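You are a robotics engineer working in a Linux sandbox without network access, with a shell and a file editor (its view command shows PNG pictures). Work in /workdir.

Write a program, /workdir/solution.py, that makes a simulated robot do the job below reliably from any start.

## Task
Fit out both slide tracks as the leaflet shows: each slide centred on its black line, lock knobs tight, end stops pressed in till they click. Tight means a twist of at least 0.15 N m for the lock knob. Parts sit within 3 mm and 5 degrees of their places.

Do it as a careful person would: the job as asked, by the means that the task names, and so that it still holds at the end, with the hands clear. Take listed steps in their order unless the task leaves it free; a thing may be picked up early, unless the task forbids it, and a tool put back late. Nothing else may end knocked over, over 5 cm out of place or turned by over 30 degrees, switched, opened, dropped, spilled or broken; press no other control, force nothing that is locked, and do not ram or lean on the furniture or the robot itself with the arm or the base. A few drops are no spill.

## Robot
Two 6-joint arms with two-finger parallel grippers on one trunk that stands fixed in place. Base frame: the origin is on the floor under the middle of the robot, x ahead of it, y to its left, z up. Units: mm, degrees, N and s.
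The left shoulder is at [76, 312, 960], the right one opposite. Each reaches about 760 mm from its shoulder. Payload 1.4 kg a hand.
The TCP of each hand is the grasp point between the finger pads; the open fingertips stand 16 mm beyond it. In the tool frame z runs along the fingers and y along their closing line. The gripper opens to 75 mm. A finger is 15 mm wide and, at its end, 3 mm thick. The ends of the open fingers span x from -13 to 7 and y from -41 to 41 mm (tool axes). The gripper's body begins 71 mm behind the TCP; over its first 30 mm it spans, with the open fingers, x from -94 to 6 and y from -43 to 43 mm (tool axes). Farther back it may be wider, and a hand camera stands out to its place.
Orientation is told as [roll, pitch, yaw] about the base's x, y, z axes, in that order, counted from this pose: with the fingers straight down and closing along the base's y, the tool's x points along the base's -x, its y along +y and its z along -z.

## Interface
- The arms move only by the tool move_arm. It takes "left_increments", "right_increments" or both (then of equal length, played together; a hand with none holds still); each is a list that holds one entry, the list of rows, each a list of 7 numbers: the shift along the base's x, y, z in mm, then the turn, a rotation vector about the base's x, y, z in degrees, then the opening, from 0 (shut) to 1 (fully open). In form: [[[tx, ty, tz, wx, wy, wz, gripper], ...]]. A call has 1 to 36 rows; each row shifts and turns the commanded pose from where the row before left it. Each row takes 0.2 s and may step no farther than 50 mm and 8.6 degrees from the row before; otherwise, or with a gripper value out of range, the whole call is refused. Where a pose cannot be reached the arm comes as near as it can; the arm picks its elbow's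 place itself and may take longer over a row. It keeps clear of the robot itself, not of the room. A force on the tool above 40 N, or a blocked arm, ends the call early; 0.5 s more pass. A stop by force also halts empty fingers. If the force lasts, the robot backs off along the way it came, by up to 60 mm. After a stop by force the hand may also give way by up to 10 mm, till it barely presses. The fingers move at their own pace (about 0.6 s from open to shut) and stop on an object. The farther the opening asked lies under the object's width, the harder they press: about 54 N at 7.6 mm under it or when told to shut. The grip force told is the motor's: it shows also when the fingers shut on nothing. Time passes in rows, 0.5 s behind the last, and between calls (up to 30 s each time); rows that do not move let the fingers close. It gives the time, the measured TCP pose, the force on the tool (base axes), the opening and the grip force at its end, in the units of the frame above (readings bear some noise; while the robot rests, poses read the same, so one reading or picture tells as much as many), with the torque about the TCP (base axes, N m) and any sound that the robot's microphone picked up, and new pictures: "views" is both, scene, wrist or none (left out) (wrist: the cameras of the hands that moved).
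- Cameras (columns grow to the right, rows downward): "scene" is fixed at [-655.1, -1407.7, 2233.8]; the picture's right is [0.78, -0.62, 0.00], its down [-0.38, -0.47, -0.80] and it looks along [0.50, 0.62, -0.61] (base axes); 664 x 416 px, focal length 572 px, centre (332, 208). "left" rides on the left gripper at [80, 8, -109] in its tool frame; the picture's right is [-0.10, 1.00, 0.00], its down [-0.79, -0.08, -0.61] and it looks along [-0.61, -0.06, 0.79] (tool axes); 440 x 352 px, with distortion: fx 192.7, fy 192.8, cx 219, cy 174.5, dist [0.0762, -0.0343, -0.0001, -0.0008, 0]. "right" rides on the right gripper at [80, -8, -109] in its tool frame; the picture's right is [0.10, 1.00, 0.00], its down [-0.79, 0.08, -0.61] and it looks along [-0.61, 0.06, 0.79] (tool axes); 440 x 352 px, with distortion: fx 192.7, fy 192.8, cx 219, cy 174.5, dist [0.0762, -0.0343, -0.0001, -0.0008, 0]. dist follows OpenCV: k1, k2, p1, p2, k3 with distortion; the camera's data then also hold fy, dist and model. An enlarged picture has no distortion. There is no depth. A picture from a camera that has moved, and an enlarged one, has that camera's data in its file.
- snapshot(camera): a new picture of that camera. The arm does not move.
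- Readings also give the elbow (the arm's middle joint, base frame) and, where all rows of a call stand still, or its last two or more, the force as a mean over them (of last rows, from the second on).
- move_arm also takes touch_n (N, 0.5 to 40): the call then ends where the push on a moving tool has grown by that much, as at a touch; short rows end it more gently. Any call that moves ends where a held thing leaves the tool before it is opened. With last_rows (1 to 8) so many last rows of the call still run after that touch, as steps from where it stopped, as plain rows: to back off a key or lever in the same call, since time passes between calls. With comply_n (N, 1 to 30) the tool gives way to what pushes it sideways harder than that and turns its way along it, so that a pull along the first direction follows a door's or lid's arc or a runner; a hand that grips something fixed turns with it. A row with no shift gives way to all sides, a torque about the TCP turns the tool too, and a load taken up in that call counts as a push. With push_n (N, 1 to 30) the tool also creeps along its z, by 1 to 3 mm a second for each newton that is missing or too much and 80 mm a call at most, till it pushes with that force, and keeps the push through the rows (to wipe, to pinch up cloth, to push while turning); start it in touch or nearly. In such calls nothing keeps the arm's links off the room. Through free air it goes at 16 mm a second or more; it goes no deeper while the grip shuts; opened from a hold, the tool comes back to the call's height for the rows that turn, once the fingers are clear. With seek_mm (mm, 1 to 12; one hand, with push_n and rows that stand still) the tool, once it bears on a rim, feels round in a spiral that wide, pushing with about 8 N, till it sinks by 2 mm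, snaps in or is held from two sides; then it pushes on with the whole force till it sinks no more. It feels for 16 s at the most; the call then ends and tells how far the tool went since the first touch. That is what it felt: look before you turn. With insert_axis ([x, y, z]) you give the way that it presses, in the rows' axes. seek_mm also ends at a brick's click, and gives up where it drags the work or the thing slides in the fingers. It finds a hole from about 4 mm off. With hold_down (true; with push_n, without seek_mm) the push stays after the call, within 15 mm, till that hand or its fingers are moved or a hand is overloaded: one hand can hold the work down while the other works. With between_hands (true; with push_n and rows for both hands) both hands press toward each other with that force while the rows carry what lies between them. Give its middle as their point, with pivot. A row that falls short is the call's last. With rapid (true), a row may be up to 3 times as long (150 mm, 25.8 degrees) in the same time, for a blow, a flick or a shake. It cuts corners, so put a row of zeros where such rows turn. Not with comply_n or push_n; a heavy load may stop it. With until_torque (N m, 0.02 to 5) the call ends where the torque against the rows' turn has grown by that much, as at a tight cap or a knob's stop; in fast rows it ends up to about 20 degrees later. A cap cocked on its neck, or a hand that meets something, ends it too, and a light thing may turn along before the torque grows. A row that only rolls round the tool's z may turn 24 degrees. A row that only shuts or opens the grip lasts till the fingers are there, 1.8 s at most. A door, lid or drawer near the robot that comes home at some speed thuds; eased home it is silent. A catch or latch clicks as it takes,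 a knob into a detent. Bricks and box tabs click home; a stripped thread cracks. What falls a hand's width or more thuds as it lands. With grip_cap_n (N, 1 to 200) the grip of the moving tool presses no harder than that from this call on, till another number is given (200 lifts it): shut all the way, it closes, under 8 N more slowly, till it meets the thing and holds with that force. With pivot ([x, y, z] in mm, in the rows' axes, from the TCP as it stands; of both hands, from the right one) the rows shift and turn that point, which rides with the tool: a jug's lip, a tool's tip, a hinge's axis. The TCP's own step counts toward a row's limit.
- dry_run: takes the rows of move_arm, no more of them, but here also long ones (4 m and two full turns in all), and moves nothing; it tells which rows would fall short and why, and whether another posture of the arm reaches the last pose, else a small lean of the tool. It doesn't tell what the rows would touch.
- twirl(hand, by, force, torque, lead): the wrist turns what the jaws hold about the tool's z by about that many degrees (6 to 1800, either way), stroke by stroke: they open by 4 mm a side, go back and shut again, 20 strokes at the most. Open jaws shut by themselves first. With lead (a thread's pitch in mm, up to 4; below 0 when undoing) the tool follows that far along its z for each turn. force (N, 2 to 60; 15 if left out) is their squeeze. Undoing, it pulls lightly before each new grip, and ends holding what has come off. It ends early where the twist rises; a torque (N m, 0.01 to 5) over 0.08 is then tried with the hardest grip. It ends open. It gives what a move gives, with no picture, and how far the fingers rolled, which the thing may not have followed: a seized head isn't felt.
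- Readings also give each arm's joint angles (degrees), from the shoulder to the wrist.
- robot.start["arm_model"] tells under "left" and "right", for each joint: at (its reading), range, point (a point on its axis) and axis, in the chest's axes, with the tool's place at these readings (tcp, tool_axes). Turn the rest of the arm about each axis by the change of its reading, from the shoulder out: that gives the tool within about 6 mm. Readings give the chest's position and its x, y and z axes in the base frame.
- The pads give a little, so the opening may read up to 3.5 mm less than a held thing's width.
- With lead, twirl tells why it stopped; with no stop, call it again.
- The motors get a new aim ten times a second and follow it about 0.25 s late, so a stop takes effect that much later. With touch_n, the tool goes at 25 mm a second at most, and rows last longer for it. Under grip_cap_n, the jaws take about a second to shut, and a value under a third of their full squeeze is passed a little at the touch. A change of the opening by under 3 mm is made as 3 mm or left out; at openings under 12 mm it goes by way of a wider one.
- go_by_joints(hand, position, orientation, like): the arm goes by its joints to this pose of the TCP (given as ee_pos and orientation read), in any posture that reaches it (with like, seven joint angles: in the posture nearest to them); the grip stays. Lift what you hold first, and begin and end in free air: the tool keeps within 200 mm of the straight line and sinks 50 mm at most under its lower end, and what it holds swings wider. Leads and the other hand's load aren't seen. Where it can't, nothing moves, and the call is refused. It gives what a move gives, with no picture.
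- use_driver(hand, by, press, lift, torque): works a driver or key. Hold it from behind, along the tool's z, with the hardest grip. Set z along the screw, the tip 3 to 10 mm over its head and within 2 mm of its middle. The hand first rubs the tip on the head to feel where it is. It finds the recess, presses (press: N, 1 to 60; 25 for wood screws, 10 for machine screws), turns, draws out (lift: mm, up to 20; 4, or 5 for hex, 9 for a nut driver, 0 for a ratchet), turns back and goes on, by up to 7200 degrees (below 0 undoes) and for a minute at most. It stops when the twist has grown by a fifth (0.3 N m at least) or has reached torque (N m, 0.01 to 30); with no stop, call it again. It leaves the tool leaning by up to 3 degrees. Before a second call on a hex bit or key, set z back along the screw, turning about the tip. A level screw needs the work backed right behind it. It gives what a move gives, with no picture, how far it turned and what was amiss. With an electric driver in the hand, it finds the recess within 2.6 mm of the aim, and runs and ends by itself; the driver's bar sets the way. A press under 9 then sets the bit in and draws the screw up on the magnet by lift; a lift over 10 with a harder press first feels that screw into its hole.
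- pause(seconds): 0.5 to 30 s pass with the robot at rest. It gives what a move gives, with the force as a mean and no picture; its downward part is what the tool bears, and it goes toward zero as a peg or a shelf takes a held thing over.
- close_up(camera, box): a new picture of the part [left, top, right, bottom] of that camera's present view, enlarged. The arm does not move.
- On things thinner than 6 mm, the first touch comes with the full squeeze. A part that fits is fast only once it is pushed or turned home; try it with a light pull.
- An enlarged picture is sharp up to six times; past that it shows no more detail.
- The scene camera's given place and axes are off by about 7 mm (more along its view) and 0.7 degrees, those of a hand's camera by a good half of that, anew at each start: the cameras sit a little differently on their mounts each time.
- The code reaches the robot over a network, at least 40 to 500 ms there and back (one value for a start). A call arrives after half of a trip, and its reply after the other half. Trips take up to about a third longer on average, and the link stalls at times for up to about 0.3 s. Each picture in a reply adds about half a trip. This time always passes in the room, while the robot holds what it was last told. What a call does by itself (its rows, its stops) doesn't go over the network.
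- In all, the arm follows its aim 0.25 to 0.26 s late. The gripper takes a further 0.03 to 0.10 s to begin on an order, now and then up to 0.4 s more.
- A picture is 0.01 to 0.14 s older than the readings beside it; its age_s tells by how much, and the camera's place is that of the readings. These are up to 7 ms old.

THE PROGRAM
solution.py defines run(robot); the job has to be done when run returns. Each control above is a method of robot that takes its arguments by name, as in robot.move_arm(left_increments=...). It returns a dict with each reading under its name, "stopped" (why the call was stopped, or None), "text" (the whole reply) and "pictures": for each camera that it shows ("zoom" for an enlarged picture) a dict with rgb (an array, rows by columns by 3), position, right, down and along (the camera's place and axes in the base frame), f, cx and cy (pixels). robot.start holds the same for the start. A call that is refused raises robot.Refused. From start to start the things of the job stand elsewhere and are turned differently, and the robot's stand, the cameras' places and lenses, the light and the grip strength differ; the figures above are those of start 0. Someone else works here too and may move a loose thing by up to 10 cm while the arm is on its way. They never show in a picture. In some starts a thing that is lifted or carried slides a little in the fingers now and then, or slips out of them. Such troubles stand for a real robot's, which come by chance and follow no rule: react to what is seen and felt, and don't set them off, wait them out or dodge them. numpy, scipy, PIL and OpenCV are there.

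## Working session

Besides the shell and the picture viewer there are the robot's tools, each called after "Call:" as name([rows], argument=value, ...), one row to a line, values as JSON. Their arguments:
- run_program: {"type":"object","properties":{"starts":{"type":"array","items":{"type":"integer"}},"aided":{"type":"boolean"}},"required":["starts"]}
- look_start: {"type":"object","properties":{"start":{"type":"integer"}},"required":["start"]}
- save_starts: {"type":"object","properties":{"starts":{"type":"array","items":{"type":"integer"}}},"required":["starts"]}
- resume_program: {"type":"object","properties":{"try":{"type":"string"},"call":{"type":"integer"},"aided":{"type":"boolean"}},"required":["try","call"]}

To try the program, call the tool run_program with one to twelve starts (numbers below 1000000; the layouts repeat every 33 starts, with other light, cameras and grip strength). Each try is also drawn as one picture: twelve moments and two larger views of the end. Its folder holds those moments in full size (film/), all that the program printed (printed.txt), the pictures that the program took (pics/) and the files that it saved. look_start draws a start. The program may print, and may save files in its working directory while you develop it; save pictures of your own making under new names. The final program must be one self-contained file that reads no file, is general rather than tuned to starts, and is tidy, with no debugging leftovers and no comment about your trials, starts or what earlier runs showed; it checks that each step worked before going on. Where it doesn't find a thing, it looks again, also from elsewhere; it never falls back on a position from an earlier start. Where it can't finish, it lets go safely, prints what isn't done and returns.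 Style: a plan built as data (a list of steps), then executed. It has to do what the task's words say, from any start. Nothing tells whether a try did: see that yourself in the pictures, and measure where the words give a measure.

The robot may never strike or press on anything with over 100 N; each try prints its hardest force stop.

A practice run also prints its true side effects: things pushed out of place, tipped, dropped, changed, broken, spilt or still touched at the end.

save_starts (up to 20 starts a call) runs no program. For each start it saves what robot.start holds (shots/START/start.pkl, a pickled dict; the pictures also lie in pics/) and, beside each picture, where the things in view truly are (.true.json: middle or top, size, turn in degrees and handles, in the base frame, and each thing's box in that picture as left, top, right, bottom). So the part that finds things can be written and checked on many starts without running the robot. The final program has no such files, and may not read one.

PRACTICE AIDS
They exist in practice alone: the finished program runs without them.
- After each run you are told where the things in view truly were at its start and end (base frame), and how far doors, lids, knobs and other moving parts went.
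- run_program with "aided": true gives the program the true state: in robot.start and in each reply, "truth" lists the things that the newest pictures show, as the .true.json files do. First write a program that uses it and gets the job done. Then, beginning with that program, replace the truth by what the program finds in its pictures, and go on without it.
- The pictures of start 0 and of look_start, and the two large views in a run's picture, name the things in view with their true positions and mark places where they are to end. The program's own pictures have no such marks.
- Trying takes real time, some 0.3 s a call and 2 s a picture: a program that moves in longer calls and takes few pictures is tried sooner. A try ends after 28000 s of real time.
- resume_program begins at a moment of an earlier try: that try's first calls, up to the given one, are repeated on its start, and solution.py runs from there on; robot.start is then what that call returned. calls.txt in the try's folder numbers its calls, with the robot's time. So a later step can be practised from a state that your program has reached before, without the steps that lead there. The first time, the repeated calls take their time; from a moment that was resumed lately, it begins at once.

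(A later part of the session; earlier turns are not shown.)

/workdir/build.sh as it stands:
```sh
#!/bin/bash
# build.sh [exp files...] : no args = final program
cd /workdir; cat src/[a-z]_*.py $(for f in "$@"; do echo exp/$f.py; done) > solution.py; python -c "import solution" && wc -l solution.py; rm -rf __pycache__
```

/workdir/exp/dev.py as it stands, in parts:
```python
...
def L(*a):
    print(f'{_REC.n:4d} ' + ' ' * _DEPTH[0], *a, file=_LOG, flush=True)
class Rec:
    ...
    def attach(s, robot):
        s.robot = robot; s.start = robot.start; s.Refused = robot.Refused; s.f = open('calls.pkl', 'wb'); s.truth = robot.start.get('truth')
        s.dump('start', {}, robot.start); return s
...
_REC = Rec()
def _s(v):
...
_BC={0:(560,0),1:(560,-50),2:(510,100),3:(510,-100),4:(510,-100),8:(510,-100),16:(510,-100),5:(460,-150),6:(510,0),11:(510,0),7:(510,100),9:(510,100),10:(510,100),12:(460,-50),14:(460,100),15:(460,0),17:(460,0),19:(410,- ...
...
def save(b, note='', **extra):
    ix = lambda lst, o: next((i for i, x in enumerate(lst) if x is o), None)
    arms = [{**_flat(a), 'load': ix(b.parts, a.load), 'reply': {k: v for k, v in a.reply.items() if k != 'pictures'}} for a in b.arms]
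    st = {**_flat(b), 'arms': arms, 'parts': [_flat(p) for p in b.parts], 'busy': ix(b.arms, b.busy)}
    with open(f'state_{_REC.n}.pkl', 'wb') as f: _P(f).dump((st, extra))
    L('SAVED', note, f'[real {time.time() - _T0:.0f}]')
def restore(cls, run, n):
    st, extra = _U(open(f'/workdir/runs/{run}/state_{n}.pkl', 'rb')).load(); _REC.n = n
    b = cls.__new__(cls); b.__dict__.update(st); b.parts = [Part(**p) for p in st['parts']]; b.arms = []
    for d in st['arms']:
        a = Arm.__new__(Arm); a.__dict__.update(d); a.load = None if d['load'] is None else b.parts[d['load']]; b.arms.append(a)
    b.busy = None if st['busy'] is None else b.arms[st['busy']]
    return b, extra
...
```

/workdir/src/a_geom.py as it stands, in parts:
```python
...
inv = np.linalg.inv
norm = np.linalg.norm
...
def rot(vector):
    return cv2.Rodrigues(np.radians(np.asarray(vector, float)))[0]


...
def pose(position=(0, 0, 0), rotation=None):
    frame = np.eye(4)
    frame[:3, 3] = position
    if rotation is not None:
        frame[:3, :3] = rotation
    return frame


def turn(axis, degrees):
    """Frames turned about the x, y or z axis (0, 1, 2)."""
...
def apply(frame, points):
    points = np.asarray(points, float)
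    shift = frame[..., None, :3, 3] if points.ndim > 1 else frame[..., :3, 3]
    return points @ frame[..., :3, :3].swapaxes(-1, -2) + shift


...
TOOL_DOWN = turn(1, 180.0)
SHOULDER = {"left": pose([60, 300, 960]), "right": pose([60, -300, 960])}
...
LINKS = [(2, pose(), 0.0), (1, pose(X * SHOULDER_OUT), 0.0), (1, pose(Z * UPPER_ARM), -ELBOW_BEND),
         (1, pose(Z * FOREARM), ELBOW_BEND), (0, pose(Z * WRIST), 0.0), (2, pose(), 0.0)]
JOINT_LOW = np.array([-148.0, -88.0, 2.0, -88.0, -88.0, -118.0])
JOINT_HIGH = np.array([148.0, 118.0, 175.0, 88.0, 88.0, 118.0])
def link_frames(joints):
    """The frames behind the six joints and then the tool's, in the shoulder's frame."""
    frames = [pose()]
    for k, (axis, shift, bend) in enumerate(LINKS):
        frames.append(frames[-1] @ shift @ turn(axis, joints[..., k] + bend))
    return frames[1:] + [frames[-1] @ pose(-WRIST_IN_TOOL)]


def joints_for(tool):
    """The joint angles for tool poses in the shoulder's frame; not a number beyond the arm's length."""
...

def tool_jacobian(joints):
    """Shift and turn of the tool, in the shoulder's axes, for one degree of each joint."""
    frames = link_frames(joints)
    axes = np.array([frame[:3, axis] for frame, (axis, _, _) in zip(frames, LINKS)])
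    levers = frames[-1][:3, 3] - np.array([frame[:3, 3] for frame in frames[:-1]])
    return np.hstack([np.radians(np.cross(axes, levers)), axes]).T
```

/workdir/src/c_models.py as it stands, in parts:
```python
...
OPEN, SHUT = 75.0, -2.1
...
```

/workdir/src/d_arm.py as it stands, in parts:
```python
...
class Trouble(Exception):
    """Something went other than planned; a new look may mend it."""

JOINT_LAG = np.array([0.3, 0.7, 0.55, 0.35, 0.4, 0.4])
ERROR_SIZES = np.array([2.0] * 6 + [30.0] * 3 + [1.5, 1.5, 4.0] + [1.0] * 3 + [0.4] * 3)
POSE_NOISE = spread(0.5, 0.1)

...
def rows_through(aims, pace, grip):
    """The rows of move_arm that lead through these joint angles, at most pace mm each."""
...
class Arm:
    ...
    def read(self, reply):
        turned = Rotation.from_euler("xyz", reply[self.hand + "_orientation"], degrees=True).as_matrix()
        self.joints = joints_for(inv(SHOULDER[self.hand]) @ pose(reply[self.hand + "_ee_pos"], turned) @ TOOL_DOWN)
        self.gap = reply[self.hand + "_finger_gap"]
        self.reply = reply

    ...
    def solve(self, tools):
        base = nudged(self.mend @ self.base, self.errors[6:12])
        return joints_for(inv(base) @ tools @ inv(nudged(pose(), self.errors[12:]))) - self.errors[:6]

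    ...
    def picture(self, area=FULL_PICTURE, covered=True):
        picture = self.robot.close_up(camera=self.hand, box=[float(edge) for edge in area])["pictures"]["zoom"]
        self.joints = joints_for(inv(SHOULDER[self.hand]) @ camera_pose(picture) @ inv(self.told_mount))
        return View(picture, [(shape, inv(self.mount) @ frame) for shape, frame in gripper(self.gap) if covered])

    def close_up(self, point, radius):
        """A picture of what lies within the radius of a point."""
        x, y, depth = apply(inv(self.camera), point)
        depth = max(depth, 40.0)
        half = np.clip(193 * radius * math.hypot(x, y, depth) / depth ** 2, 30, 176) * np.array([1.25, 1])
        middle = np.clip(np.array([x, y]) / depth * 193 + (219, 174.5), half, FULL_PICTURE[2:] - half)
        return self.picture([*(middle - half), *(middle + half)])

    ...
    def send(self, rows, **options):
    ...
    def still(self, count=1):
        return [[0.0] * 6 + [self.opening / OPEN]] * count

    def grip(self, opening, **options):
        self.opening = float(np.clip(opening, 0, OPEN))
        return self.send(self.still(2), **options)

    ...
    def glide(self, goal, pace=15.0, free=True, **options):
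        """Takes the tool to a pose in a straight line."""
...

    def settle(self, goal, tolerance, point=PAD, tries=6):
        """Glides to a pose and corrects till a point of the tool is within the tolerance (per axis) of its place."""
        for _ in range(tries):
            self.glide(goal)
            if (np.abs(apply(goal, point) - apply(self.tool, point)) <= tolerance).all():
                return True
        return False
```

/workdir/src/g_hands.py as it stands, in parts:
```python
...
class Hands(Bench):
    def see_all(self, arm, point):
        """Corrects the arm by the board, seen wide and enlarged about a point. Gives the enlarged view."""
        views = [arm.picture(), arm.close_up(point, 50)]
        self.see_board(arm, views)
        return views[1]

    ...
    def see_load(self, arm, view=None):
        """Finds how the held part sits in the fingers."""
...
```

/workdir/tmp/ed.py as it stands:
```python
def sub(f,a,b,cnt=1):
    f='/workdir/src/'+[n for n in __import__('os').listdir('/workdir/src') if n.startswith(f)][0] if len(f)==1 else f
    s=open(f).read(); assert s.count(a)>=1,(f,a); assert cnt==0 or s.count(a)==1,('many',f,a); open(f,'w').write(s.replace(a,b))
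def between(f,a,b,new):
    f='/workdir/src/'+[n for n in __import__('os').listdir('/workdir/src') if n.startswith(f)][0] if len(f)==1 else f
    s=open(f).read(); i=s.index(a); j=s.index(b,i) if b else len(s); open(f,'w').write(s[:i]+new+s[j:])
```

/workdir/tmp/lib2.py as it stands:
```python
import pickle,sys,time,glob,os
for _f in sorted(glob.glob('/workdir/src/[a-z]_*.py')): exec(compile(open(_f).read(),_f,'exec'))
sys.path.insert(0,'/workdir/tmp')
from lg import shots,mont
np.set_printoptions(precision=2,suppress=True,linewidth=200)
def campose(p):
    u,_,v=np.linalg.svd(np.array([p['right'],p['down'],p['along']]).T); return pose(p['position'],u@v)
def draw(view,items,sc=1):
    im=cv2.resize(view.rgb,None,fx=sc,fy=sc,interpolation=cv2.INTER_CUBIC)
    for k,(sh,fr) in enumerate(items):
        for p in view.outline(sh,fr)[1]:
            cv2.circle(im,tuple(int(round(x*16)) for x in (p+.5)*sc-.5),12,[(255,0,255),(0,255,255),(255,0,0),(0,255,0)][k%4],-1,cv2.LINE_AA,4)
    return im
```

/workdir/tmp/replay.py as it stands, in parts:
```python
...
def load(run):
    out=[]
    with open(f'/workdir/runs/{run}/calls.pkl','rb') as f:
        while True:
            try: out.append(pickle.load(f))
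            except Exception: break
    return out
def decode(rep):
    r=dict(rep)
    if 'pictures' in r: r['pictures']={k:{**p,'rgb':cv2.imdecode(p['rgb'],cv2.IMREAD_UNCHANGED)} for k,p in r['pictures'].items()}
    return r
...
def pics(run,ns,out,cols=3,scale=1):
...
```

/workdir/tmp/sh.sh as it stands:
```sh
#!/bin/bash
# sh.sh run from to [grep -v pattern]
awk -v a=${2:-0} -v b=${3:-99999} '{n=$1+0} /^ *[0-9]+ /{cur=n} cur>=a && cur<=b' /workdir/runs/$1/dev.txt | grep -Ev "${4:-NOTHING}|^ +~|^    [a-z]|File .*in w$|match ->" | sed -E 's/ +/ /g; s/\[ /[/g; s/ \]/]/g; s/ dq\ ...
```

```bash
cd /workdir; ls runs | tail -8; ls runs/010_start1; cat tmp/replay.py; cat tmp/dv.py; bash tmp/sh.sh 010_start1 200 230
```

```text
007_start9
008_start1
009_start1
009_start12
009_start4
010_start1
010_start12
010_start4
calls.pkl
calls.txt
dev.txt
film
film.png
pics
printed.txt
solution.py
state_177.pkl
state_216.pkl
state_227.pkl
state_87.pkl
import pickle, cv2, numpy as np
def load(run):
    out=[]
    with open(f'/workdir/runs/{run}/calls.pkl','rb') as f:
        while True:
            try: out.append(pickle.load(f))
            except Exception: break
    return out
def decode(rep):
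    r=dict(rep)
    if 'pictures' in r: r['pictures']={k:{**p,'rgb':cv2.imdecode(p['rgb'],cv2.IMREAD_UNCHANGED)} for k,p in r['pictures'].items()}
    return r
class End(Exception): pass
class Fake:
    class Refused(Exception): pass
    def __init__(s,run,upto=10**9):
        s.calls=load(run); s.start=decode(s.calls[0][3]); s.i=0; s.upto=upto
    def __getattr__(s,name):
        def call(**kw):
            s.i+=1
            if s.i>=len(s.calls) or s.i>s.upto: raise End()
            n,nm,k,r=s.calls[s.i]
            assert nm==name,(s.i,nm,name)
            return decode(r)
        return call
def pics(run,ns,out,cols=3,scale=1):
    c=load(run); ims=[]
    for n in ns:
        r=decode(c[n][3])
        for k,p in r.get('pictures',{}).items():
            im=p['rgb'][...,::-1].copy(); cv2.putText(im,str(n),(5,20),0,0.7,(0,0,255),2); ims.append(im)
    h=max(i.shape[0] for i in ims); w=max(i.shape[1] for i in ims)
    M=np.zeros((h*((len(ims)+cols-1)//cols),w*cols,3),np.uint8)
    for j,i in enumerate(ims): M[j//cols*h:j//cols*h+i.shape[0],j%cols*w:j%cols*w+i.shape[1]]=i
    cv2.imwrite(out,cv2.resize(M,None,fx=scale,fy=scale,interpolation=cv2.INTER_AREA))
if __name__=='__main__':
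    import sys
    pics(sys.argv[1],[int(a) for a in sys.argv[4:]],'/workdir/tmp/p.png',int(sys.argv[2]),float(sys.argv[3]))
exec(open('/workdir/tmp/lib2.py').read())
from replay import *
os.chdir('/workdir/tmp'); exec(open('/workdir/exp/dev.py').read())
def parts_room(arm,t,q,gap,margin=0):
    out=[]; oh=Terrain.headroom
    def h(s,p,r,m=0):
        v=oh(s,p,r,m); out.append(round(float(v.min()))); return v
    Terrain.headroom=h; arm.headroom(t,np.atleast_2d(q),gap,margin=margin); Terrain.headroom=oh; return out
 200 dr r t397.2 q[9. 45. 102. -17. 7. 4.] dp[-1.9 0.5 -2.6] at[39. -181.3 40.9] F[0.4, 0.0, 2.0] gap40.0
 201 dr r t398.9 q[9. 47. 102. -20. 7. 4.] dp[1.4 -0.8 1.8] at[42.3 -182.7 31.3] F[-1.0, -0.4, 1.1] gap40.0
 202 dr r t400.3 q[9. 47. 102. -19. 7. 4.] dp[0.7 0.5 1.2] at[41.5 -181.4 30.7] F[-1.9, -0.3, 0.9] gap40.0
 203 dr r t401.7 q[9. 47. 102. -20. 7. 4.] dp[0.5 0.2 0.9] at[41.3 -181.7 30.4] F[0.0, 0.2, 0.1] gap40.0
 203 settle -> True 
 204 dr r t404.0 q[12. 48. 100. -19. 10. 6.] dp[-0.4 -1. -0.8] at[40.4 -154.9 28.7] F[-2.9, -2.2, -0.1] gap40.0
 205 dr r t406.4 q[15. 49. 98. -17. 12. 8.] dp[-0.7 -1.4 -0.8] at[40.2 -131.3 28.7] F[-3.0, -1.9, 1.6] gap40.0
 206 dr r t408.8 q[18. 50. 96. -16. 14. 9.] dp[-1.5 -1.1 -0.9] at[39.3 -107. 28.6] F[-3.2, -1.9, 0.6] gap40.0
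 207 dr r t411.5 q[26. 54. 86. -8. 20. 15.] dp[-1. -1.4 -1.2] at[39.9 -37.3 28.3] F[-3.3, -2.5, 1.3] gap40.0
 208 dr r t414.3 q[33. 61. 71. 2. 25. 20.] dp[-0.2 -1.3 -0.8] at[40.7 32.8 28.7] F[-6.1, -4.1, 1.8] gap40.0
 209 dr r t416.7 q[37. 68. 57. 11. 28. 23.] dp[1. -1. 0.1] at[41.8 77. 29.6] F[-5.0, -5.2, 1.6] gap40.0
 211 note right Fit(0.80,429,[-74.4 -38.2 89.9][-64. -74.2 -68.7])  mend at tool [-0.3 -0.89 -0.54 -0.04 0.29 -0.04]
 211 locate right <snap slide [48. 73. 0.][0. 0. -90.]> View -> True <snap slide [46.3 72. 0.4][-0. -0. -89.6]> last 0.86/164 TRUTH d[-2.7 0. 0.9] yaw -90.0 tilt 0
 212 dr r t420.3 q[37. 68. 56. 11. 28. 23.] dp[1.7 -1. 0.3] at[42.5 78. 29.8] F[-1.0, -2.1, 1.2] gap40.0
 214 note right Fit(0.81,430,[-76.3 -37.9 88.7][-63.9 -74.2 -68.8])  mend at tool [-0.51 -0.85 -0.36 -0.05 0.35 -0.03]
 214 locate right <snap slide [48. 74. 0.][0. 0. -90.]> View -> True <snap slide [46.3 74.1 0.4][0. 0. -89.6]> last 0.85/162 TRUTH d[-2.7 0.1 0.9] yaw -90.0 tilt 0
 215 grip 45.00 -> True gap 45.1 force 0.1 at[42.1 78.5 29.7]
 216 dr r t426.0 q[37. 64. 55. 17. 28. 23.] dp[-0. -0.6 -1.5] at[42.1 77.9 73.2] F[-0.3, -0.6, -1.3] gap45.1
 216 }  
 216 SAVED snap slide [real 381]
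 216 PLAN <end stop [-12. 281.1 -11.6][-0. 0. 145.1]> left w 24 o 38 lean 30 > 30 to [48. 128. 0.][0. 0. 90.] True 0.2s
 216 pick <end stop [-12. 281.1 -11.6][-0. 0. 145.1]> Carry { [real 382]
 217 dr r t432.1 q[-45. -11. 110. 70. 0. 0.] dp[0.2 1.8 0.3] at[-341.9 -412.4 244.2] F[1.3, -0.7, -0.6] gap45.1
 218 dr l t436.4 q[-15. 43. 83. 36. -27. -67.] dp[-0.5 -3.4 2.3] at[-15. 274. 67.] F[-3.6, 1.5, 0.3] gap38.0
 219 locate left <end stop [-12. 281.1 -11.6][-0. 0. 145.1]> -> True <end stop [-13.4 279.9 -12.5][-0. 0. 145.6]> last 0.74/179 TRUTH d[-1.4 -0.1 0.1] yaw 146.0 tilt 0
 220 dr l t439.2 q[-14. 45. 85. 32. -28. -67.] dp[-0.8 1.8 0.2] at[-16.8 278. 41.] F[0.2, -0.2, 1.7] gap38.0
 221 dr l t441.3 q[-15. 48. 86. 29. -28. -67.] dp[-0.6 0.3 0.1] at[-16.6 276.5 18.9] F[0.1, -1.0, 1.5] gap38.0
 221 settle -> True 
 222 grip 0 -> True gap 23.0 force 55.2 at[-16.7 276.5 18.3]
 223 dr l t445.0 q[-14. 43. 83. 36. -28. -67.] dp[0. 1.1 -2.2] at[-16.7 277.6 61.2] F[0.6, 0.3, -1.3] gap23.0
 224 see_load left -> True [10.1 0.3 30.3][-111.9 -111.7 28.6] -> [-14. 282.2 29.8][0. -2.7 146.1] last 0.68/116 TRUTH d[-1.2 1.8 1.4] yaw 146.0 tilt 0
 224 }  
 225 dr l t449.1 q[-25. 60. 54. 34. -10. -22.] dp[2.6 -0.9 -1.8] at[45.3 127.2 59.7] F[-5.3, 3.3, 0.0] gap23.0
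 227 note left Fit(0.93,460,[-136.5 -71.7 124.][-90. -81.9 -54.9])  mend at tool [-0.95 1.94 0.18 0.02 -0.03 0.2]
 227 see_load left View -> True [8.6 0.3 32.3][-112.7 -112.1 27.9] -> [52.3 130. 27.8][-1.2 -0.7 90.7] last 0.81/114 TRUTH d[2. 0.1 -0.6] yaw 90.0 tilt 2
 227 SAVED stop [real 399]
```

View /workdir/start0/pics/000_scene.png

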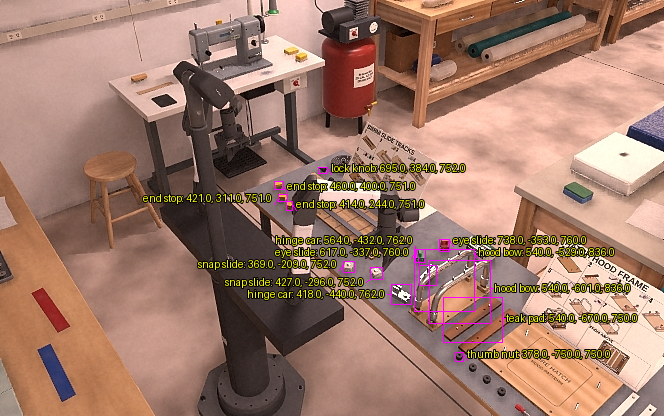

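```bash
cd /workdir; cat > exp/p1.py <<'E'
def rep(arm,tag=''):
    r=arm.reply; h=arm.hand
    L(tag,'t',r['time_s'],'part',_s(arm.tool@arm.held),'F',r[h+'_contact_force'],'T',r[h+'_torque'],'gap',arm.gap)
def run(robot):
    _REC.attach(robot); b,ex=restore(Fitter,'010_start1',227); arm=b.arms[1]; target=ex['target']
    try:
        tool=target@inv(arm.held)
        arm.settle(pose(Z*17)@tool,(0.7,0.7,1.5),tries=5); rep(arm,'settled')
        b.see_load(arm,b.see_all(arm,apply(target,Z*25))); tool=target@inv(arm.held)
        arm.settle(pose(Z*15)@tool,(0.7,0.7,1.5),tries=5); rep(arm,'settled')
        save(b,'over',target=target)
        arm.send(arm.still(3),push_n=25,seek_mm=4,insert_axis=[0,0,-1]); rep(arm,'seek'); L(arm.reply['text'])
        b.see_load(arm,b.see_all(arm,apply(target,Z*15)))
        save(b,'sought',target=target)
    except Exception: L(traceback.format_exc())
E
./build.sh dev p1
```

```text
1590 solution.py
```

Call:
resume_program(try="010_start1", call=227, aided=true)

```text
start 1: the program ran to its end; ended at 489 s after 15 calls; force stops 0; side effects: track stop2 is still touched; picture: runs/011_start1/film.png
truly, at the start (base frame, mm): snap slide middle [353.0, -298.0, 752.0], turned -95.0 degrees; hinge car middle [391.0, -221.0, 762.0], turned 42.0 degrees; eye slide middle [528.0, -456.0, 760.0], turned -33.0 degrees; snap slide middle [414.0, -460.0, 752.0], turned -140.0 degrees; hinge car middle [405.0, -379.0, 762.0], turned 22.0 degrees; eye slide middle [636.0, -348.0, 760.0], turned -76.0 degrees; lock knob middle [637.0, 364.0, 752.0], turned 74.0 degrees; lock knob middle [693.0, 260.0, 752.0], turned 75.0 degrees; end stop middle [422.0, 96.0, 751.0], turned 139.0 degrees; end stop middle [490.0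, 256.0, 751.0], turned -148.0 degrees; end stop middle [548.0, 230.0, 751.0], turned 146.0 degrees; end stop middle [558.0, 335.0, 751.0], turned -123.0 degrees
truly, at the end (base frame, mm): snap slide middle [609.0, 24.0, 764.0], turned -90.0 degrees; eye slide middle [528.0, -456.0, 760.0], turned -33.0 degrees; snap slide middle [414.0, -460.0, 752.0], turned -140.0 degrees; hinge car middle [405.0, -379.0, 762.0], turned 22.0 degrees; eye slide middle [636.0, -348.0, 760.0], turned -76.0 degrees; lock knob middle [637.0, 364.0, 752.0], turned 74.0 degrees; lock knob middle [693.0, 260.0, 752.0], turned 75.0 degrees; end stop middle [422.0, 96.0, 751.0], turned 139.0 degrees; end stop middle [611.0, 74.0, 777.0], turned 88.0 degrees; end stop middle [558.0, 335.0, 751.0], turned -123.0 degrees; slide track leaflet middle [779.0, -39.0, 873.0], turned -89.0 degrees; webbing roll middle [800.0, 300.0, 753.0], turned 180.0 degrees; hood bow middle [540.0, -579.0, 836.0], turned 0.0 degrees; hood bow middle [540.0, -651.0, 836.0], turned 0.0 degrees
```

```bash
cd /workdir; W=700 bash tmp/sh.sh 011_start1 0 999; python - <<'E'
import sys; sys.path.insert(0,'tmp')
from replay import *
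c=load('011_start1')
print([(n,name) for n,name,k,r in c])
ns=[i for i,(n,name,k,r) in enumerate(c) if name=='close_up']
pics('011_start1',ns,'tmp/p.png',2,1)
E
```

```text
 228 dr l t452.2 q[-25. 61. 53. 34. -10. -22.] dp[0.3 -0.5 2.6] at[41.2 127.6 52.2] F[-1.4, 2.0, 0.4] gap23.0
 229 dr l t453.7 q[-25. 61. 53. 34. -9. -22.] dp[-1.6 0.8 -3.] at[39.3 128.9 46.7] F[-0.3, -0.3, -0.2] gap23.0
 230 dr l t455.4 q[-25. 61. 53. 34. -10. -22.] dp[-0.8 1.2 -1.1] at[40.1 129.4 48.5] F[-0.2, 0.7, -1.2] gap23.0
 231 dr l t456.9 q[-25. 61. 54. 33. -10. -22.] dp[0.4 0.1 -1.9] at[41.3 128.2 47.7] F[5.3, -3.0, 0.1] gap23.0
 232 dr l t458.3 q[-25. 61. 54. 34. -10. -22.] dp[-1.1 1.3 -1.9] at[39.8 129.5 47.7] F[1.6, -1.0, -1.4] gap23.0
 232 settle -> False 
 232 settled t 458.3 part [46.7 129.4 15.1][0.3 0.1 90.] F [1.6, -1.0, -1.4] T [0.0, -0.02, 0.02] gap 23.0
 234 note left Fit(0.92,456,[-134. -55.4 126.4][-91.9 -82.2 -53.6])  mend at tool [-1.31 0.2 -0.87 -0. 0.08 -0.01]
 234 see_load left View -> True [8.6 0.3 32.4][-112.8 -112. 28.2] -> [45.4 127.8 13.2][0.6 0.3 90.1] last 0.81/114 TRUTH d[1.6 0.8 -1.2] yaw 89.0 tilt 3
 235 dr l t461.7 q[-25. 61. 54. 34. -10. -22.] dp[-0.9 1.3 -1.6] at[39.8 129.6 46.2] F[3.6, -1.7, -1.5] gap23.0
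 236 dr l t463.1 q[-25. 61. 54. 33. -9. -22.] dp[-1.6 -0.2 -1.7] at[39.2 128. 46.1] F[2.1, -1.7, -1.6] gap23.0
 237 dr l t464.5 q[-25. 60. 55. 33. -10. -22.] dp[-0. 0.8 -0.1] at[40.7 129. 47.6] F[-3.0, 1.5, -0.6] gap23.0
 238 dr l t466.1 q[-25. 61. 53. 34. -10. -22.] dp[1.1 -1.6 2.8] at[41.9 126.6 50.5] F[-4.7, 2.4, -0.7] gap23.0
 239 dr l t467.7 q[-25. 61. 54. 33. -10. -22.] dp[-0.8 0.5 -1.6] at[40. 128.7 46.1] F[9.3, -4.2, -0.8] gap23.0
 239 settle -> False 
 239 settled t 467.7 part [47.2 128.5 13.3][0.2 -0. 89.8] F [9.3, -4.2, -0.8] T [0.05, 0.07, 0.04] gap 23.0
 239 SAVED over [real 313]
 240 >> move_arm {'the left tool went since the first touch': [0.3, -0.1, 1.0]}
 240 seek t 486.9 part [52.4 124.5 7.9][-6.8 -3.2 88.8] F [0.1, 0.1, 9.9] T [0.23, 0.34, 0.08] gap 23.0
 240 time_s: 486.9
left_ee_pos: [602.5, 61.2, 811.6]
left_orientation: [-7.7, -39.7, 2.2]
left_contact_force: [0.1, 0.1, 9.9]
left_mean force: [-0.88, -0.13, 8.53]
left_torque: [0.23, 0.34, 0.08]
left_finger_gap: 23.0
left_finger_force: 54.9
left_joint angles: [25.0, 54.8, 0.0, 69.4, 16.5, 99.8, 20.9]
left_elbow: [273.9, 199.8, 1111.9]
right_ee_pos: [217.4, -456.2, 992.0]
right_orientation: [0.0, -10.2, -45.1]
right_contact_force: [0.7, -0.7, -0.4]
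right_mean force: [0.84, -0.52, 0.27]
right_torque: [-0.01, -0.02, -0.02]
right_finger_gap: 45.1
right_finger_force: 0.1
right_joint angles: [-44.8, -10.8, 0.0, 110.7, 69.8, 90.0, 0.2]
right_elbow: [38.9, -279.1, 1218.9]
left joints allow a turn about the tool's z of: [140.0, -90.0]
the left tool went since the first touch: [0.3, -0.1, 1.0]
chest position: [0.0, -0.1, 959.9]
chest axes: [[1.0, 0.0, 0.0003], [0.0, 1.0, 0.0], [-0.0003, 0.0, 1.0]]
 242 note left Fit(0.92,433,[-131.7 -57. 117.6][-85.8 -76.9 -55.8])  mend at tool [0.82 0.07 3.62 0.06 -0.27 0.05]
 242 see_load left View -> True [8.8 0.2 32.][-112.6 -111.6 28.6] -> [54.2 124.3 12.7][-6.7 -3.2 89.] last 0.68/114 TRUTH d[1.9 0.7 -0.8] yaw 88.0 tilt 5
 242 SAVED sought [real 340]
[(0, 'start'), (228, 'move_arm'), (229, 'move_arm'), (230, 'move_arm'), (231, 'move_arm'), (232, 'move_arm'), (233, 'close_up'), (234, 'close_up'), (235, 'move_arm'), (236, 'move_arm'), (237, 'move_arm'), (238, 'move_arm'), (239, 'move_arm'), (240, 'move_arm'), (241, 'close_up'), (242, 'close_up')]
```

View /workdir/tmp/p.png

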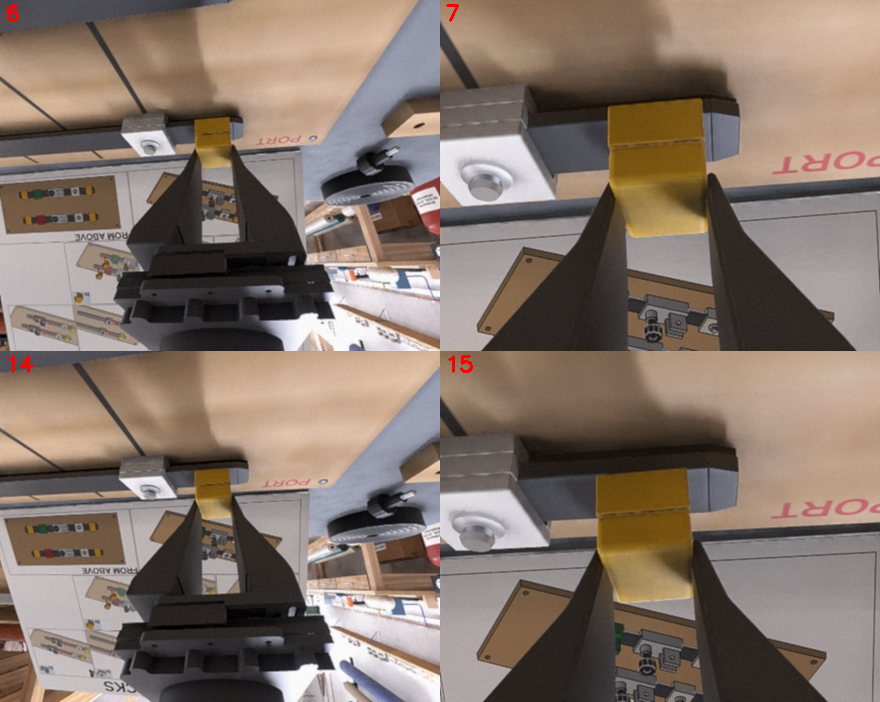

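```bash
cd /workdir; cat > tmp/k1.py <<'E'
exec(open('/workdir/tmp/dv.py').read())
D=[]
for run in ['010_start1','010_start4','010_start12']:
    cmd={}
    for n,name,kw,r in load(run):
        if name=='go_by_joints':
            h=kw['hand']; cmd[h]=pose(kw['position'],Rotation.from_euler('xyz',kw['orientation'],degrees=True).as_matrix())@TOOL_DOWN
        if name=='move_arm':
            h='left' if 'left_increments' in kw else 'right'
            if h not in cmd: continue
            for row in kw[h+'_increments'][0]:
                cmd[h]=pose(cmd[h][:3,3]+row[:3],rot(row[3:6])@cmd[h][:3,:3])
            if r['stopped'] or any('out of reach' in k for k in r): del cmd[h]; continue
            T=pose(r[h+'_ee_pos'],Rotation.from_euler('xyz',r[h+'_orientation'],degrees=True).as_matrix())@TOOL_DOWN
            q=joints_for(inv(SHOULDER[h])@T); a=joints_for(inv(SHOULDER[h])@cmd[h])
            J=tool_jacobian(q); J=np.vstack([np.degrees(J[:3])/1000,J[3:]])
            w=np.r_[r.get(h+'_mean force',r[h+'_contact_force']),r[h+'_torque']]
            D.append(np.r_[a-q,-J.T@w,h=='left'])
D=np.array(D); D=D[np.isfinite(D).all(1)]; print(D.shape)
for j in range(6):
    x,y=D[:,j],D[:,6+j]; p=np.polyfit(x,y,1); p2=np.polyfit(y,x,1)
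    print(j,'sd dq %.2f sd tau %.2f corr %.2f'%(x.std(),y.std(),np.corrcoef(x,y)[0,1]),p,1/p2[0], 'range',np.percentile(y,[2,98]))
E
python tmp/k1.py
```

```text
(225, 13)
0 sd dq 0.27 sd tau 0.34 corr 0.61 [0.77 0.11] 2.0759509977449535 range [-0.44  0.88]
1 sd dq 0.73 sd tau 0.55 corr 0.11 [ 0.08 -0.11] 7.130670507630764 range [-1.27  0.97]
2 sd dq 0.59 sd tau 0.90 corr 0.70 [ 1.08 -0.1 ] 2.1773824636705634 range [-1.89  1.41]
3 sd dq 0.50 sd tau 0.65 corr -0.25 [-0.32 -0.18] -5.247691552951489 range [-1.46  1.03]
4 sd dq 0.48 sd tau 0.14 corr 0.26 [ 0.07 -0.03] 1.06372879567011 range [-0.36  0.17]
5 sd dq 0.36 sd tau 0.10 corr 0.53 [0.14 0.02] 0.5087669065429923 range [-0.19  0.24]
```

```bash
cd /workdir; python - <<'E'
exec(open('/workdir/tmp/ed.py').read())
sub('d','''JOINT_LAG = np.array([0.3, 0.7, 0.55, 0.35, 0.4, 0.4])
''','''JOINT_LAG = np.array([0.3, 0.7, 0.55, 0.35, 0.4, 0.4])
STIFFNESS = np.radians([80.0, 80.0, 80.0, 10.0, 10.0, 10.0])
''')
sub('d','''    def settle(self, goal''','''    def wind_up(self, joints, force, point, torque=(0, 0, 0)):
        """How far the joints' aims must lie beyond a posture for a point of the tool to exert a force and a torque."""
        frames = self.frames(joints)
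        lever = apply(frames[-1], point) - np.array([frame[:3, 3] for frame in frames[:-1]])
        axes = np.array([frame[:3, axis] for frame, (axis, _, _) in zip(frames, LINKS)])
        return (axes * (np.cross(lever / 1000, force) + torque)).sum(1) / STIFFNESS

    def bear(self, steps, point, pace=6.0, hold=1):
        """Goes through (tool pose, force) steps in touch with the work. The forces act at a point of the tool."""
        postures = self.solve(np.array([tool for tool, _ in steps]))
        if not np.isfinite(postures).all():
            raise Trouble("a place is out of reach")
        aims = [self.aim] + [joints + self.wind_up(joints, force, point) for joints, (_, force) in zip(postures, steps)]
        aims = np.clip(aims, JOINT_LOW + [0, 0, 16, 0, 0, 0], JOINT_HIGH)
        self.aim = aims[-1]
        return self.send(rows_through(aims, pace, self.opening / OPEN) + self.still(hold))

    def settle(self, goal''')
between('a','\n\ndef tool_jacobian',None,'')
E
cat > exp/r.py <<'E'
def rep(arm,tag=''):
    r=arm.reply; h=arm.hand
    w=np.r_[r.get(h+'_mean force',r[h+'_contact_force']),r[h+'_torque']]
    fr=[SHOULDER[h]@f for f in link_frames(arm.joints)]
    axes=np.array([f[:3,a] for f,(a,_,_) in zip(fr,LINKS)]); lev=fr[-1][:3,3]-np.array([f[:3,3] for f in fr[:-1]])
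    tau=-(axes*(np.cross(lev/1000,w[:3])+w[3:])).sum(1)
    L(tag,'t',r['time_s'],'part',_s(arm.tool@arm.held) if arm.load else _s(arm.tool),'F',w[:3].round(1),'T',w[3:],'gap',arm.gap,'dq',(arm.aim-arm.joints).round(1),'tau',tau.round(2))
def truth(name):
    L('TRUTH',[(t['centre'],t['yaw'],t['tilt']) for t in _REC.truth if t['name']==name])
E
cat > exp/p2.py <<'E'
def run(robot):
    _REC.attach(robot); b,ex=restore(Fitter,'011_start1',239); arm=b.arms[1]; target=ex['target']
    try:
        back=inv(arm.held); pt=apply(arm.held,(0,0,4))
        def at(dx,dy,z,tilt): return pose([48+dx,128+dy,z])@turn(1,tilt)@pose(rotation=target[:3,:3])@back
        arm.glide(at(4,-4,20,9)); rep(arm,'tilted')
        D=np.array([0,0,-5.])
        arm.bear([(at(4,-4,10,9),0*D),(at(4,-4,10,9),D)],pt,hold=2); rep(arm,'down')
        arm.bear([(at(-3,-4,9,9),D+[-3,0,0])],pt,hold=2); rep(arm,'swept')
        arm.bear([(at(0,-4,8,0),D)],pt,hold=2); rep(arm,'level')
        b.see_load(arm,arm.close_up(apply(target,Z*15),40))
        for dy in (0,3,6):
            arm.bear([(at(0,dy,8,0),D)],pt,pace=3,hold=2); rep(arm,f'y{dy}')
        arm.bear([(at(0,0,4,0),D)],pt,pace=3,hold=2); rep(arm,f'y0')
        b.see_load(arm,arm.close_up(apply(target,Z*15),40)); save(b,'in?',target=target)
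        for f in (10,15,20,25,30,35):
            arm.bear([(at(0,0,2,0),-f*Z)],pt,pace=12,hold=3); rep(arm,f'f{f}')
        b.see_load(arm,arm.close_up(apply(target,Z*15),40))
        arm.bear([(at(0,0,0,0),0*Z)],pt,pace=25,hold=3); rep(arm,f'f0')
        b.see_load(arm,arm.close_up(apply(target,Z*15),40))
    except Exception: L(traceback.format_exc())
E
./build.sh dev r p2
```

```text
1615 solution.py
```

Call:
resume_program(try="011_start1", call=239, aided=true)

```text
start 1: the program ran to its end; ended at 468 s after 0 calls; force stops 0; side effects: track stop2 is still touched; picture: runs/012_start1/film.png
truly, at the start (base frame, mm): snap slide middle [353.0, -298.0, 752.0], turned -95.0 degrees; hinge car middle [391.0, -221.0, 762.0], turned 42.0 degrees; eye slide middle [528.0, -456.0, 760.0], turned -33.0 degrees; snap slide middle [414.0, -460.0, 752.0], turned -140.0 degrees; hinge car middle [405.0, -379.0, 762.0], turned 22.0 degrees; eye slide middle [636.0, -348.0, 760.0], turned -76.0 degrees; lock knob middle [637.0, 364.0, 752.0], turned 74.0 degrees; lock knob middle [693.0, 260.0, 752.0], turned 75.0 degrees; end stop middle [422.0, 96.0, 751.0], turned 139.0 degrees; end stop middle [490.0, 256.0, 751.0], turned -148.0 degrees; end stop middle [548.0, 230.0, 751.0], turned 146.0 degrees; end stop middle [558.0, 335.0, 751.0], turned -123.0 degrees
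truly, at the end (base frame, mm): snap slide middle [609.0, 24.0, 764.0], turned -90.0 degrees; eye slide middle [528.0, -456.0, 760.0], turned -33.0 degrees; snap slide middle [414.0, -460.0, 752.0], turned -140.0 degrees; hinge car middle [405.0, -379.0, 762.0], turned 22.0 degrees; eye slide middle [636.0, -348.0, 760.0], turned -76.0 degrees; lock knob middle [637.0, 364.0, 752.0], turned 74.0 degrees; lock knob middle [693.0, 260.0, 752.0], turned 75.0 degrees; end stop middle [604.0, 77.0, 778.0], turned 89.0 degrees; slide track leaflet middle [779.0, -39.0, 873.0], turned -89.0 degrees; webbing roll middle [800.0, 300.0, 753.0], turned 180.0 degrees; hood bow middle [540.0, -579.0, 836.0], turned 0.0 degrees; hood bow middle [540.0, -651.0, 836.0], turned 0.0 degrees
```

```bash
cd /workdir; W=260 bash tmp/sh.sh 012_start1 0 999
```

```text
 239 drive RAISED Trouble('a place is out of reach')
 239 Traceback (most recent call last):
 File "solution.py", line 1600, in run
 File "solution.py", line 746, in glide
 File "solution.py", line 719, in drive
<run_path>.Trouble: a place is out of reach
```

```bash
cd /workdir; sed -i 's/at(4,-4,20,9)/at(-4,-4,20,-9)/; s/at(4,-4,10,9)/at(-4,-4,10,-9)/g; s/at(-3,-4,9,9),D+\[-3,0,0\]/at(3,-4,9,-9),D+[3,0,0]/' exp/p2.py; ./build.sh dev r p2
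```

```text
1615 solution.py
```

Call:
resume_program(try="011_start1", call=239, aided=true)

```text
start 1: the program ran to its end; ended at 510 s after 19 calls; force stops 0; side effects: track stop2 is still touched; picture: runs/013_start1/film.png
truly, at the start (base frame, mm): snap slide middle [353.0, -298.0, 752.0], turned -95.0 degrees; hinge car middle [391.0, -221.0, 762.0], turned 42.0 degrees; eye slide middle [528.0, -456.0, 760.0], turned -33.0 degrees; snap slide middle [414.0, -460.0, 752.0], turned -140.0 degrees; hinge car middle [405.0, -379.0, 762.0], turned 22.0 degrees; eye slide middle [636.0, -348.0, 760.0], turned -76.0 degrees; lock knob middle [637.0, 364.0, 752.0], turned 74.0 degrees; lock knob middle [693.0, 260.0, 752.0], turned 75.0 degrees; end stop middle [422.0, 96.0, 751.0], turned 139.0 degrees; end stop middle [490.0, 256.0, 751.0], turned -148.0 degrees; end stop middle [548.0, 230.0, 751.0], turned 146.0 degrees; end stop middle [558.0, 335.0, 751.0], turned -123.0 degrees
truly, at the end (base frame, mm): snap slide middle [609.0, 24.0, 764.0], turned -90.0 degrees; hinge car middle [512.0, -51.0, 774.0], turned -91.0 degrees; eye slide middle [528.0, -456.0, 760.0], turned -33.0 degrees; snap slide middle [414.0, -460.0, 752.0], turned -140.0 degrees; hinge car middle [405.0, -379.0, 762.0], turned 22.0 degrees; eye slide middle [636.0, -348.0, 760.0], turned -76.0 degrees; lock knob middle [637.0, 364.0, 752.0], turned 74.0 degrees; lock knob middle [693.0, 260.0, 752.0], turned 75.0 degrees; end stop middle [608.0, 72.0, 772.0], turned 89.0 degrees; slide track leaflet middle [779.0, -39.0, 873.0], turned -89.0 degrees; webbing roll middle [800.0, 300.0, 753.0], turned 180.0 degrees; hood bow middle [540.0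, -579.0, 836.0], turned 0.0 degrees; hood bow middle [540.0, -651.0, 836.0], turned 0.0 degrees
```

```bash
cd /workdir; W=260 bash tmp/sh.sh 013_start1 0 999
```

```text
 240 dr l t469.9 q[-27. 51. 74. 14. -14. -22.] dp[1. 0.5 0.5] at[32.7 124.8 51.8] F[5.0, -2.0, -0.9] gap23.0
 240 tilted t 469.9 part [44.8 124.4 20.5][-7.2 -6.6 89.9] F [5. -2. -0.9] T [-0.01 0.06 0.] gap 23.0 dq [-0.3 -1.1 0.5 -0.7 -0.8 0.] tau [-0.14 0.17 1.25 0.96 -0.05 0.09]
 241 down t 473.4 part [39.6 125.8 6.8][-6.1 -6.3 89.7] F [-2.1 1.3 3.9] T [0. -0.12 0.02] gap 23.0 dq [-0.1 1.9 1. 2.4 0.3 0.] tau [-0.22 1.9 0.69 0.05 0.2 -0.04]
 242 swept t 476.1 part [48.1 127.9 7.2][-6.4 -7. 90.2] F [-6.9 2.5 3.8] T [0.04 0.02 0.03] gap 23.0 dq [0.3 1.9 -0.2 -0.8 -0.3 0.2] tau [0.26 1.02 -0.93 -1.1 0.09 -0.1]
 243 level t 478.9 part [49. 124.7 7.4][0.1 -0.6 89.8] F [-5.9 2.7 3.5] T [0.06 -0.12 0.] gap 23.0 dq [0. 1.9 1.1 2.4 0.9 -0.3] tau [-0.08 1.1 -0.52 -1.04 0.17 -0.15]
 244 see_load left View -> True [8.3 0.3 32.7][-113.1 -112.1 28.2] -> [48.8 124.8 7.4][0. -0.9 90.] last 0.80/114 TRUTH d[0.7 0.7 -5.] yaw 89.0 tilt 2
 245 y0 t 481.6 part [50.2 125.7 7.6][-0.1 -0.9 90.] F [3.4 -2. 5.9] T [0.13 -0.05 0.06] gap 23.0 dq [0.3 1.4 2.1 2. 0.9 -0.] tau [0.24 3.95 3.07 1.42 0.12 0.08]
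 246 y3 t 483.4 part [50.1 126.2 7.7][-0.6 -0.5 90.] F [4.4 -3.1 5.4] T [0.09 -0.06 0.] gap 23.0 dq [0.4 1.6 1.7 2.4 0.6 0.3] tau [0.62 3.91 3.35 1.73 -0.05 0.09]
 247 y6 t 485.1 part [50. 126.4 7.8][-0.9 -0.3 89.9] F [4.6 -3.5 5.3] T [0.11 -0.02 0.05] gap 23.0 dq [0.5 1.6 1.7 2.6 0.3 0.5] tau [0.73 3.84 3.36 1.76 -0.07 0.14]
 248 y0 t 487.1 part [49.3 125.8 7.5][-0.8 -0.3 90.] F [-5.9 2.7 4.5] T [0.05 -0.09 0.] gap 23.0 dq [0.1 2.6 0.5 2.7 0.2 0.1] tau [-0.05 1.68 -0.2 -0.95 0.14 -0.13]
 249 see_load left View -> True [8.3 0.4 32.7][-113.2 -112.1 28.1] -> [48.7 125.8 7.3][-0.9 -0.3 90.] last 0.75/114 TRUTH d[1.6 1.8 -5.1] yaw 89.0 tilt 2
 249 SAVED in? [real 18]
 250 f10 t 490.3 part [48.9 124.9 5.][-0.7 -0.1 89.9] F [1.9 -1.6 11.3] T [0.19 -0.03 0.05] gap 23.0 dq [0.1 4.2 2.5 4.2 0.4 0.] tau [0.35 6.8 4.48 1.56 0.16 0.04]
 251 f15 t 492.4 part [46.9 124.6 2.2][-0.3 0.1 89.7] F [-0.3 -0.6 14.4] T [0.15 -0.06 -0.01] gap 23.0 dq [0.1 5.9 3.5 6.2 0.7 0.] tau [0.41 8.25 4.89 1.34 0.14 -0.02]
 252 f20 t 494.7 part [45.7 124.3 -0.1][0.1 0.3 89.6] F [-1. -0.5 18.7] T [0.26 -0.16 0.02] gap 23.0 dq [0.2 7.6 4.9 8.1 1.1 -0.1] tau [0.49 10.61 6.17 1.61 0.29 -0.05]
 253 >> move_arm {'stopped': 'stopped in row 6 (left hand): the arm was blocked; the commanded pose is now the measured one', 'stops so far': 1, 'stopped in row 6 (left hand)': 'the arm was blocked; the commanded pose is now the measured one'}
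 253 f25 t 497.4 part [49.3 125.2 7.2][-0.9 -1.3 89.8] F [1.3 -1.8 22.8] T [0.04 0.02 0.04] gap 23.0 dq [0. 0. 0. 0. 0. 0.] tau [0.63 13.36 8.37 2.65 0.1 0.16]
 254 >> move_arm {'stopped': 'stopped in row 20 (left hand): the arm was blocked; the commanded pose is now the measured one', 'stops so far': 2, 'stopped in row 20 (left hand)': 'the arm was blocked; the commanded pose is now the measured one'}
 254 f30 t 502.2 part [48.2 123.5 -1.3][-0. -0.3 89.6] F [-8.1 4.8 3.7] T [0.03 -0.03 0.01] gap 23.0 dq [0. 0. 0. 0. 0. 0.] tau [-0.65 0.65 -1.36 -1.75 0.28 -0.2]
 255 >> move_arm {'stopped': 'stopped in row 19 (left hand): the arm was blocked; the commanded pose is now the measured one', 'stops so far': 3, 'stopped in row 19 (left hand)': 'the arm was blocked; the commanded pose is now the measured one'}
 255 f35 t 506.9 part [47.2 124.2 -4.9][0.4 0.1 89.5] F [-9. 4.4 2.3] T [0.01 0. 0.07] gap 23.0 dq [0. 0. 0. 0. 0. 0.] tau [-0.28 -0.32 -2.05 -2.06 0.15 -0.12]
 256 see_load left View -> True [8.1 0.5 32.9][-113.5 -112. 28.2] -> [49.9 122.1 3.1][-0.2 -0.2 89.8] last 0.77/114 TRUTH d[0.9 -0.9 -5.3] yaw 89.0 tilt 2
 257 >> move_arm {'stops so far': 3}
 257 f0 t 509.4 part [51.7 123.2 4.2][-0.5 -0.2 89.9] F [3.7 -2.4 5.3] T [0.11 0.1 0.03] gap 23.0 dq [0.2 -0.9 2.8 -1.7 -0.5 -0.2] tau [0.36 3.58 2.87 1.35 -0.01 0.09]
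 258 see_load left View -> True [8.4 0.4 32.5][-113.2 -111.9 28.2] -> [50.9 123.2 3.9][-0.4 0.3 89.8] last 0.74/114 TRUTH d[2.9 1.3 -4.5] yaw 89.0 tilt 2
```

```bash
cd /workdir; cat >> exp/r.py <<'E'
def tr(arm,name,near,box=(120,60,320,220),tag=''):
    arm.picture(box); c=np.array([*_BC[int(os.getcwd().split('start')[-1]) % 33], 752])
    ts=[t for t in _REC.truth if t['name']==name]
    if ts:
        t=min(ts,key=lambda t:norm(np.array(t['centre'])-c-near)); L('  TRUE',tag,np.array(t['centre'])-c,t['yaw'],t['tilt'])
E
cat > exp/p3.py <<'E'
def run(robot):
    _REC.attach(robot); b,ex=restore(Fitter,'013_start1',249); _REC.n=258; arm=b.arms[1]; target=ex['target']
    try:
        arm.read(robot.start)
        back=inv(arm.held); pt=apply(arm.held,(0,0,4))
        def at(dx,dy,z,tilt=0): return pose([48+dx,128+dy,z])@turn(1,tilt)@pose(rotation=target[:3,:3])@back
        arm.aim=arm.solve(at(0,0,0)); N=(48,128,15); BX=(160,90,280,186)
        arm.glide(at(0,-5,6),free=False); rep(arm,'eased'); tr(arm,'end stop',N,BX)
        arm.grip(25); rep(arm,'loose'); tr(arm,'end stop',N,BX)
        for dy in (-2,1,4,7):
            arm.glide(at(0,dy,6),pace=2,free=False); rep(arm,f'y{dy}'); tr(arm,'end stop',N,BX)
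        arm.glide(at(0,0,6),pace=2,free=False); rep(arm,f'y0'); tr(arm,'end stop',N,BX)
        save(b,'in?',target=target)
    except Exception: L(traceback.format_exc())
E
./build.sh dev r p3
cat > tmp/pp.py <<'E'
import sys; sys.path.insert(0,'/workdir/tmp')
from replay import *
run=sys.argv[1]; c=load(run); lo,hi=(int(sys.argv[4]),int(sys.argv[5])) if len(sys.argv)>5 else (0,99999)
ims=[]
for n,name,k,r in c:
    if name=='close_up' and lo<=n<=hi:
        im=decode(r)['pictures']['zoom']['rgb'][...,::-1].copy(); cv2.putText(im,str(n),(5,25),0,0.9,(0,0,255),2); ims.append(im)
cols=int(sys.argv[2]); sc=float(sys.argv[3]); h=max(i.shape[0] for i in ims); w=max(i.shape[1] for i in ims)
M=np.zeros((h*((len(ims)+cols-1)//cols),w*cols,3),np.uint8)
for j,i in enumerate(ims): M[j//cols*h:j//cols*h+i.shape[0],j%cols*w:j%cols*w+i.shape[1]]=i
cv2.imwrite('/workdir/tmp/p.png',cv2.resize(M,None,fx=sc,fy=sc,interpolation=cv2.INTER_AREA))
E
```

```text
1613 solution.py
```

Call:
resume_program(try="013_start1", call=258, aided=true)

```text
start 1: the program ran to its end; ended at 535 s after 14 calls; force stops 0; side effects: track stop2 is still touched; picture: runs/014_start1/film.png
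truly, at the start (base frame, mm): snap slide middle [353.0, -298.0, 752.0], turned -95.0 degrees; hinge car middle [391.0, -221.0, 762.0], turned 42.0 degrees; eye slide middle [528.0, -456.0, 760.0], turned -33.0 degrees; snap slide middle [414.0, -460.0, 752.0], turned -140.0 degrees; hinge car middle [405.0, -379.0, 762.0], turned 22.0 degrees; eye slide middle [636.0, -348.0, 760.0], turned -76.0 degrees; lock knob middle [637.0, 364.0, 752.0], turned 74.0 degrees; lock knob middle [693.0, 260.0, 752.0], turned 75.0 degrees; end stop middle [422.0, 96.0, 751.0], turned 139.0 degrees; end stop middle [490.0, 256.0, 751.0], turned -148.0 degrees; end stop middle [548.0, 230.0, 751.0], turned 146.0 degrees; end stop middle [558.0, 335.0, 751.0], turned -123.0 degrees
truly, at the end (base frame, mm): snap slide middle [609.0, 24.0, 764.0], turned -90.0 degrees; hinge car middle [512.0, -51.0, 774.0], turned -91.0 degrees; eye slide middle [528.0, -456.0, 760.0], turned -33.0 degrees; snap slide middle [414.0, -460.0, 752.0], turned -140.0 degrees; hinge car middle [405.0, -379.0, 762.0], turned 22.0 degrees; eye slide middle [636.0, -348.0, 760.0], turned -76.0 degrees; lock knob middle [637.0, 364.0, 752.0], turned 74.0 degrees; lock knob middle [693.0, 260.0, 752.0], turned 75.0 degrees; end stop middle [608.0, 77.0, 765.0], turned 90.0 degrees; slide track leaflet middle [779.0, -39.0, 873.0], turned -89.0 degrees; webbing roll middle [800.0, 300.0, 753.0], turned 180.0 degrees; hood bow middle [540.0, -579.0, 836.0], turned 0.0 degrees; hood bow middle [540.0, -651.0, 836.0], turned 0.0 degrees
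```

```bash
cd /workdir; W=130 bash tmp/sh.sh 014_start1 0 999 " dr |drive|stops so"; python tmp/pp.py 014_start1 4 0.6
```

```text
 259 eased t 512.0 part [50.1 120.5 6.3][-0.5 -0.1 90.3] F [1.8 1. -0.1] T [0. 0.03 -0.06] gap 23.0 dq [-0.1 -1.4 1. 0.1 -0.5 0.1]
 260 TRUE [48. 122. 20.] 90.0 2
 261 grip 25 -> True gap 25.1 force 0.0 at[40.6 121.4 38.7]
 261 loose t 514.7 part [48. 121.1 5.8][-0.1 0.2 90.4] F [-0.4 0.9 0.1] T [-0.04 -0.03 -0.04] gap 25.1 dq [-0.1 -1.3 0.8 -0.2 -0.5
 262 TRUE [48. 122. 19.] 90.0 0
 263 y-2 t 517.6 part [44.9 124.2 -0.][0.8 0.8 90.] F [4.2 -2.1 0.3] T [0.06 0.04 0.02] gap 25.1 dq [0.3 -2.2 1.4 -1.4 -0. 0.7] ta
 264 TRUE [48. 122. 19.] 89.0 0
 265 y1 t 521.3 part [46.6 126.5 -0.2][0.8 0.5 89.9] F [3.5 -2.4 0.1] T [-0.03 0.03 0.03] gap 25.1 dq [0.4 -2.6 2.2 -1.7 -0.7 0.5]
 266 TRUE [48. 123. 20.] 89.0 1
 267 y4 t 525.2 part [45.5 127.7 -3.1][0.8 1. 89.8] F [5.1 -2.6 -0.4] T [0. -0.02 0.05] gap 25.1 dq [0.5 -2.9 2.2 -1.5 -0.4 0.7] t
 268 TRUE [48. 125. 20.] 89.0 5
 269 y7 t 529.5 part [45.9 130.7 -3.2][0.5 0.8 89.9] F [3.4 -1.3 -0.7] T [-0.04 0.05 0.03] gap 25.1 dq [0.5 -2.7 1.6 -0.9 -1. 0.7]
 270 TRUE [48. 128. 13.] 89.0 0
 271 y0 t 534.0 part [47.4 126.3 5.1][0.1 0.7 90.2] F [-3. 2.1 -0.2] T [-0.01 -0.02 -0.03] gap 25.1 dq [-0.2 -1.6 0.7 -0.7 -1. 0.1
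 272 TRUE [48. 127. 13.] 90.0 0
 272 SAVED in? [real 61]
```

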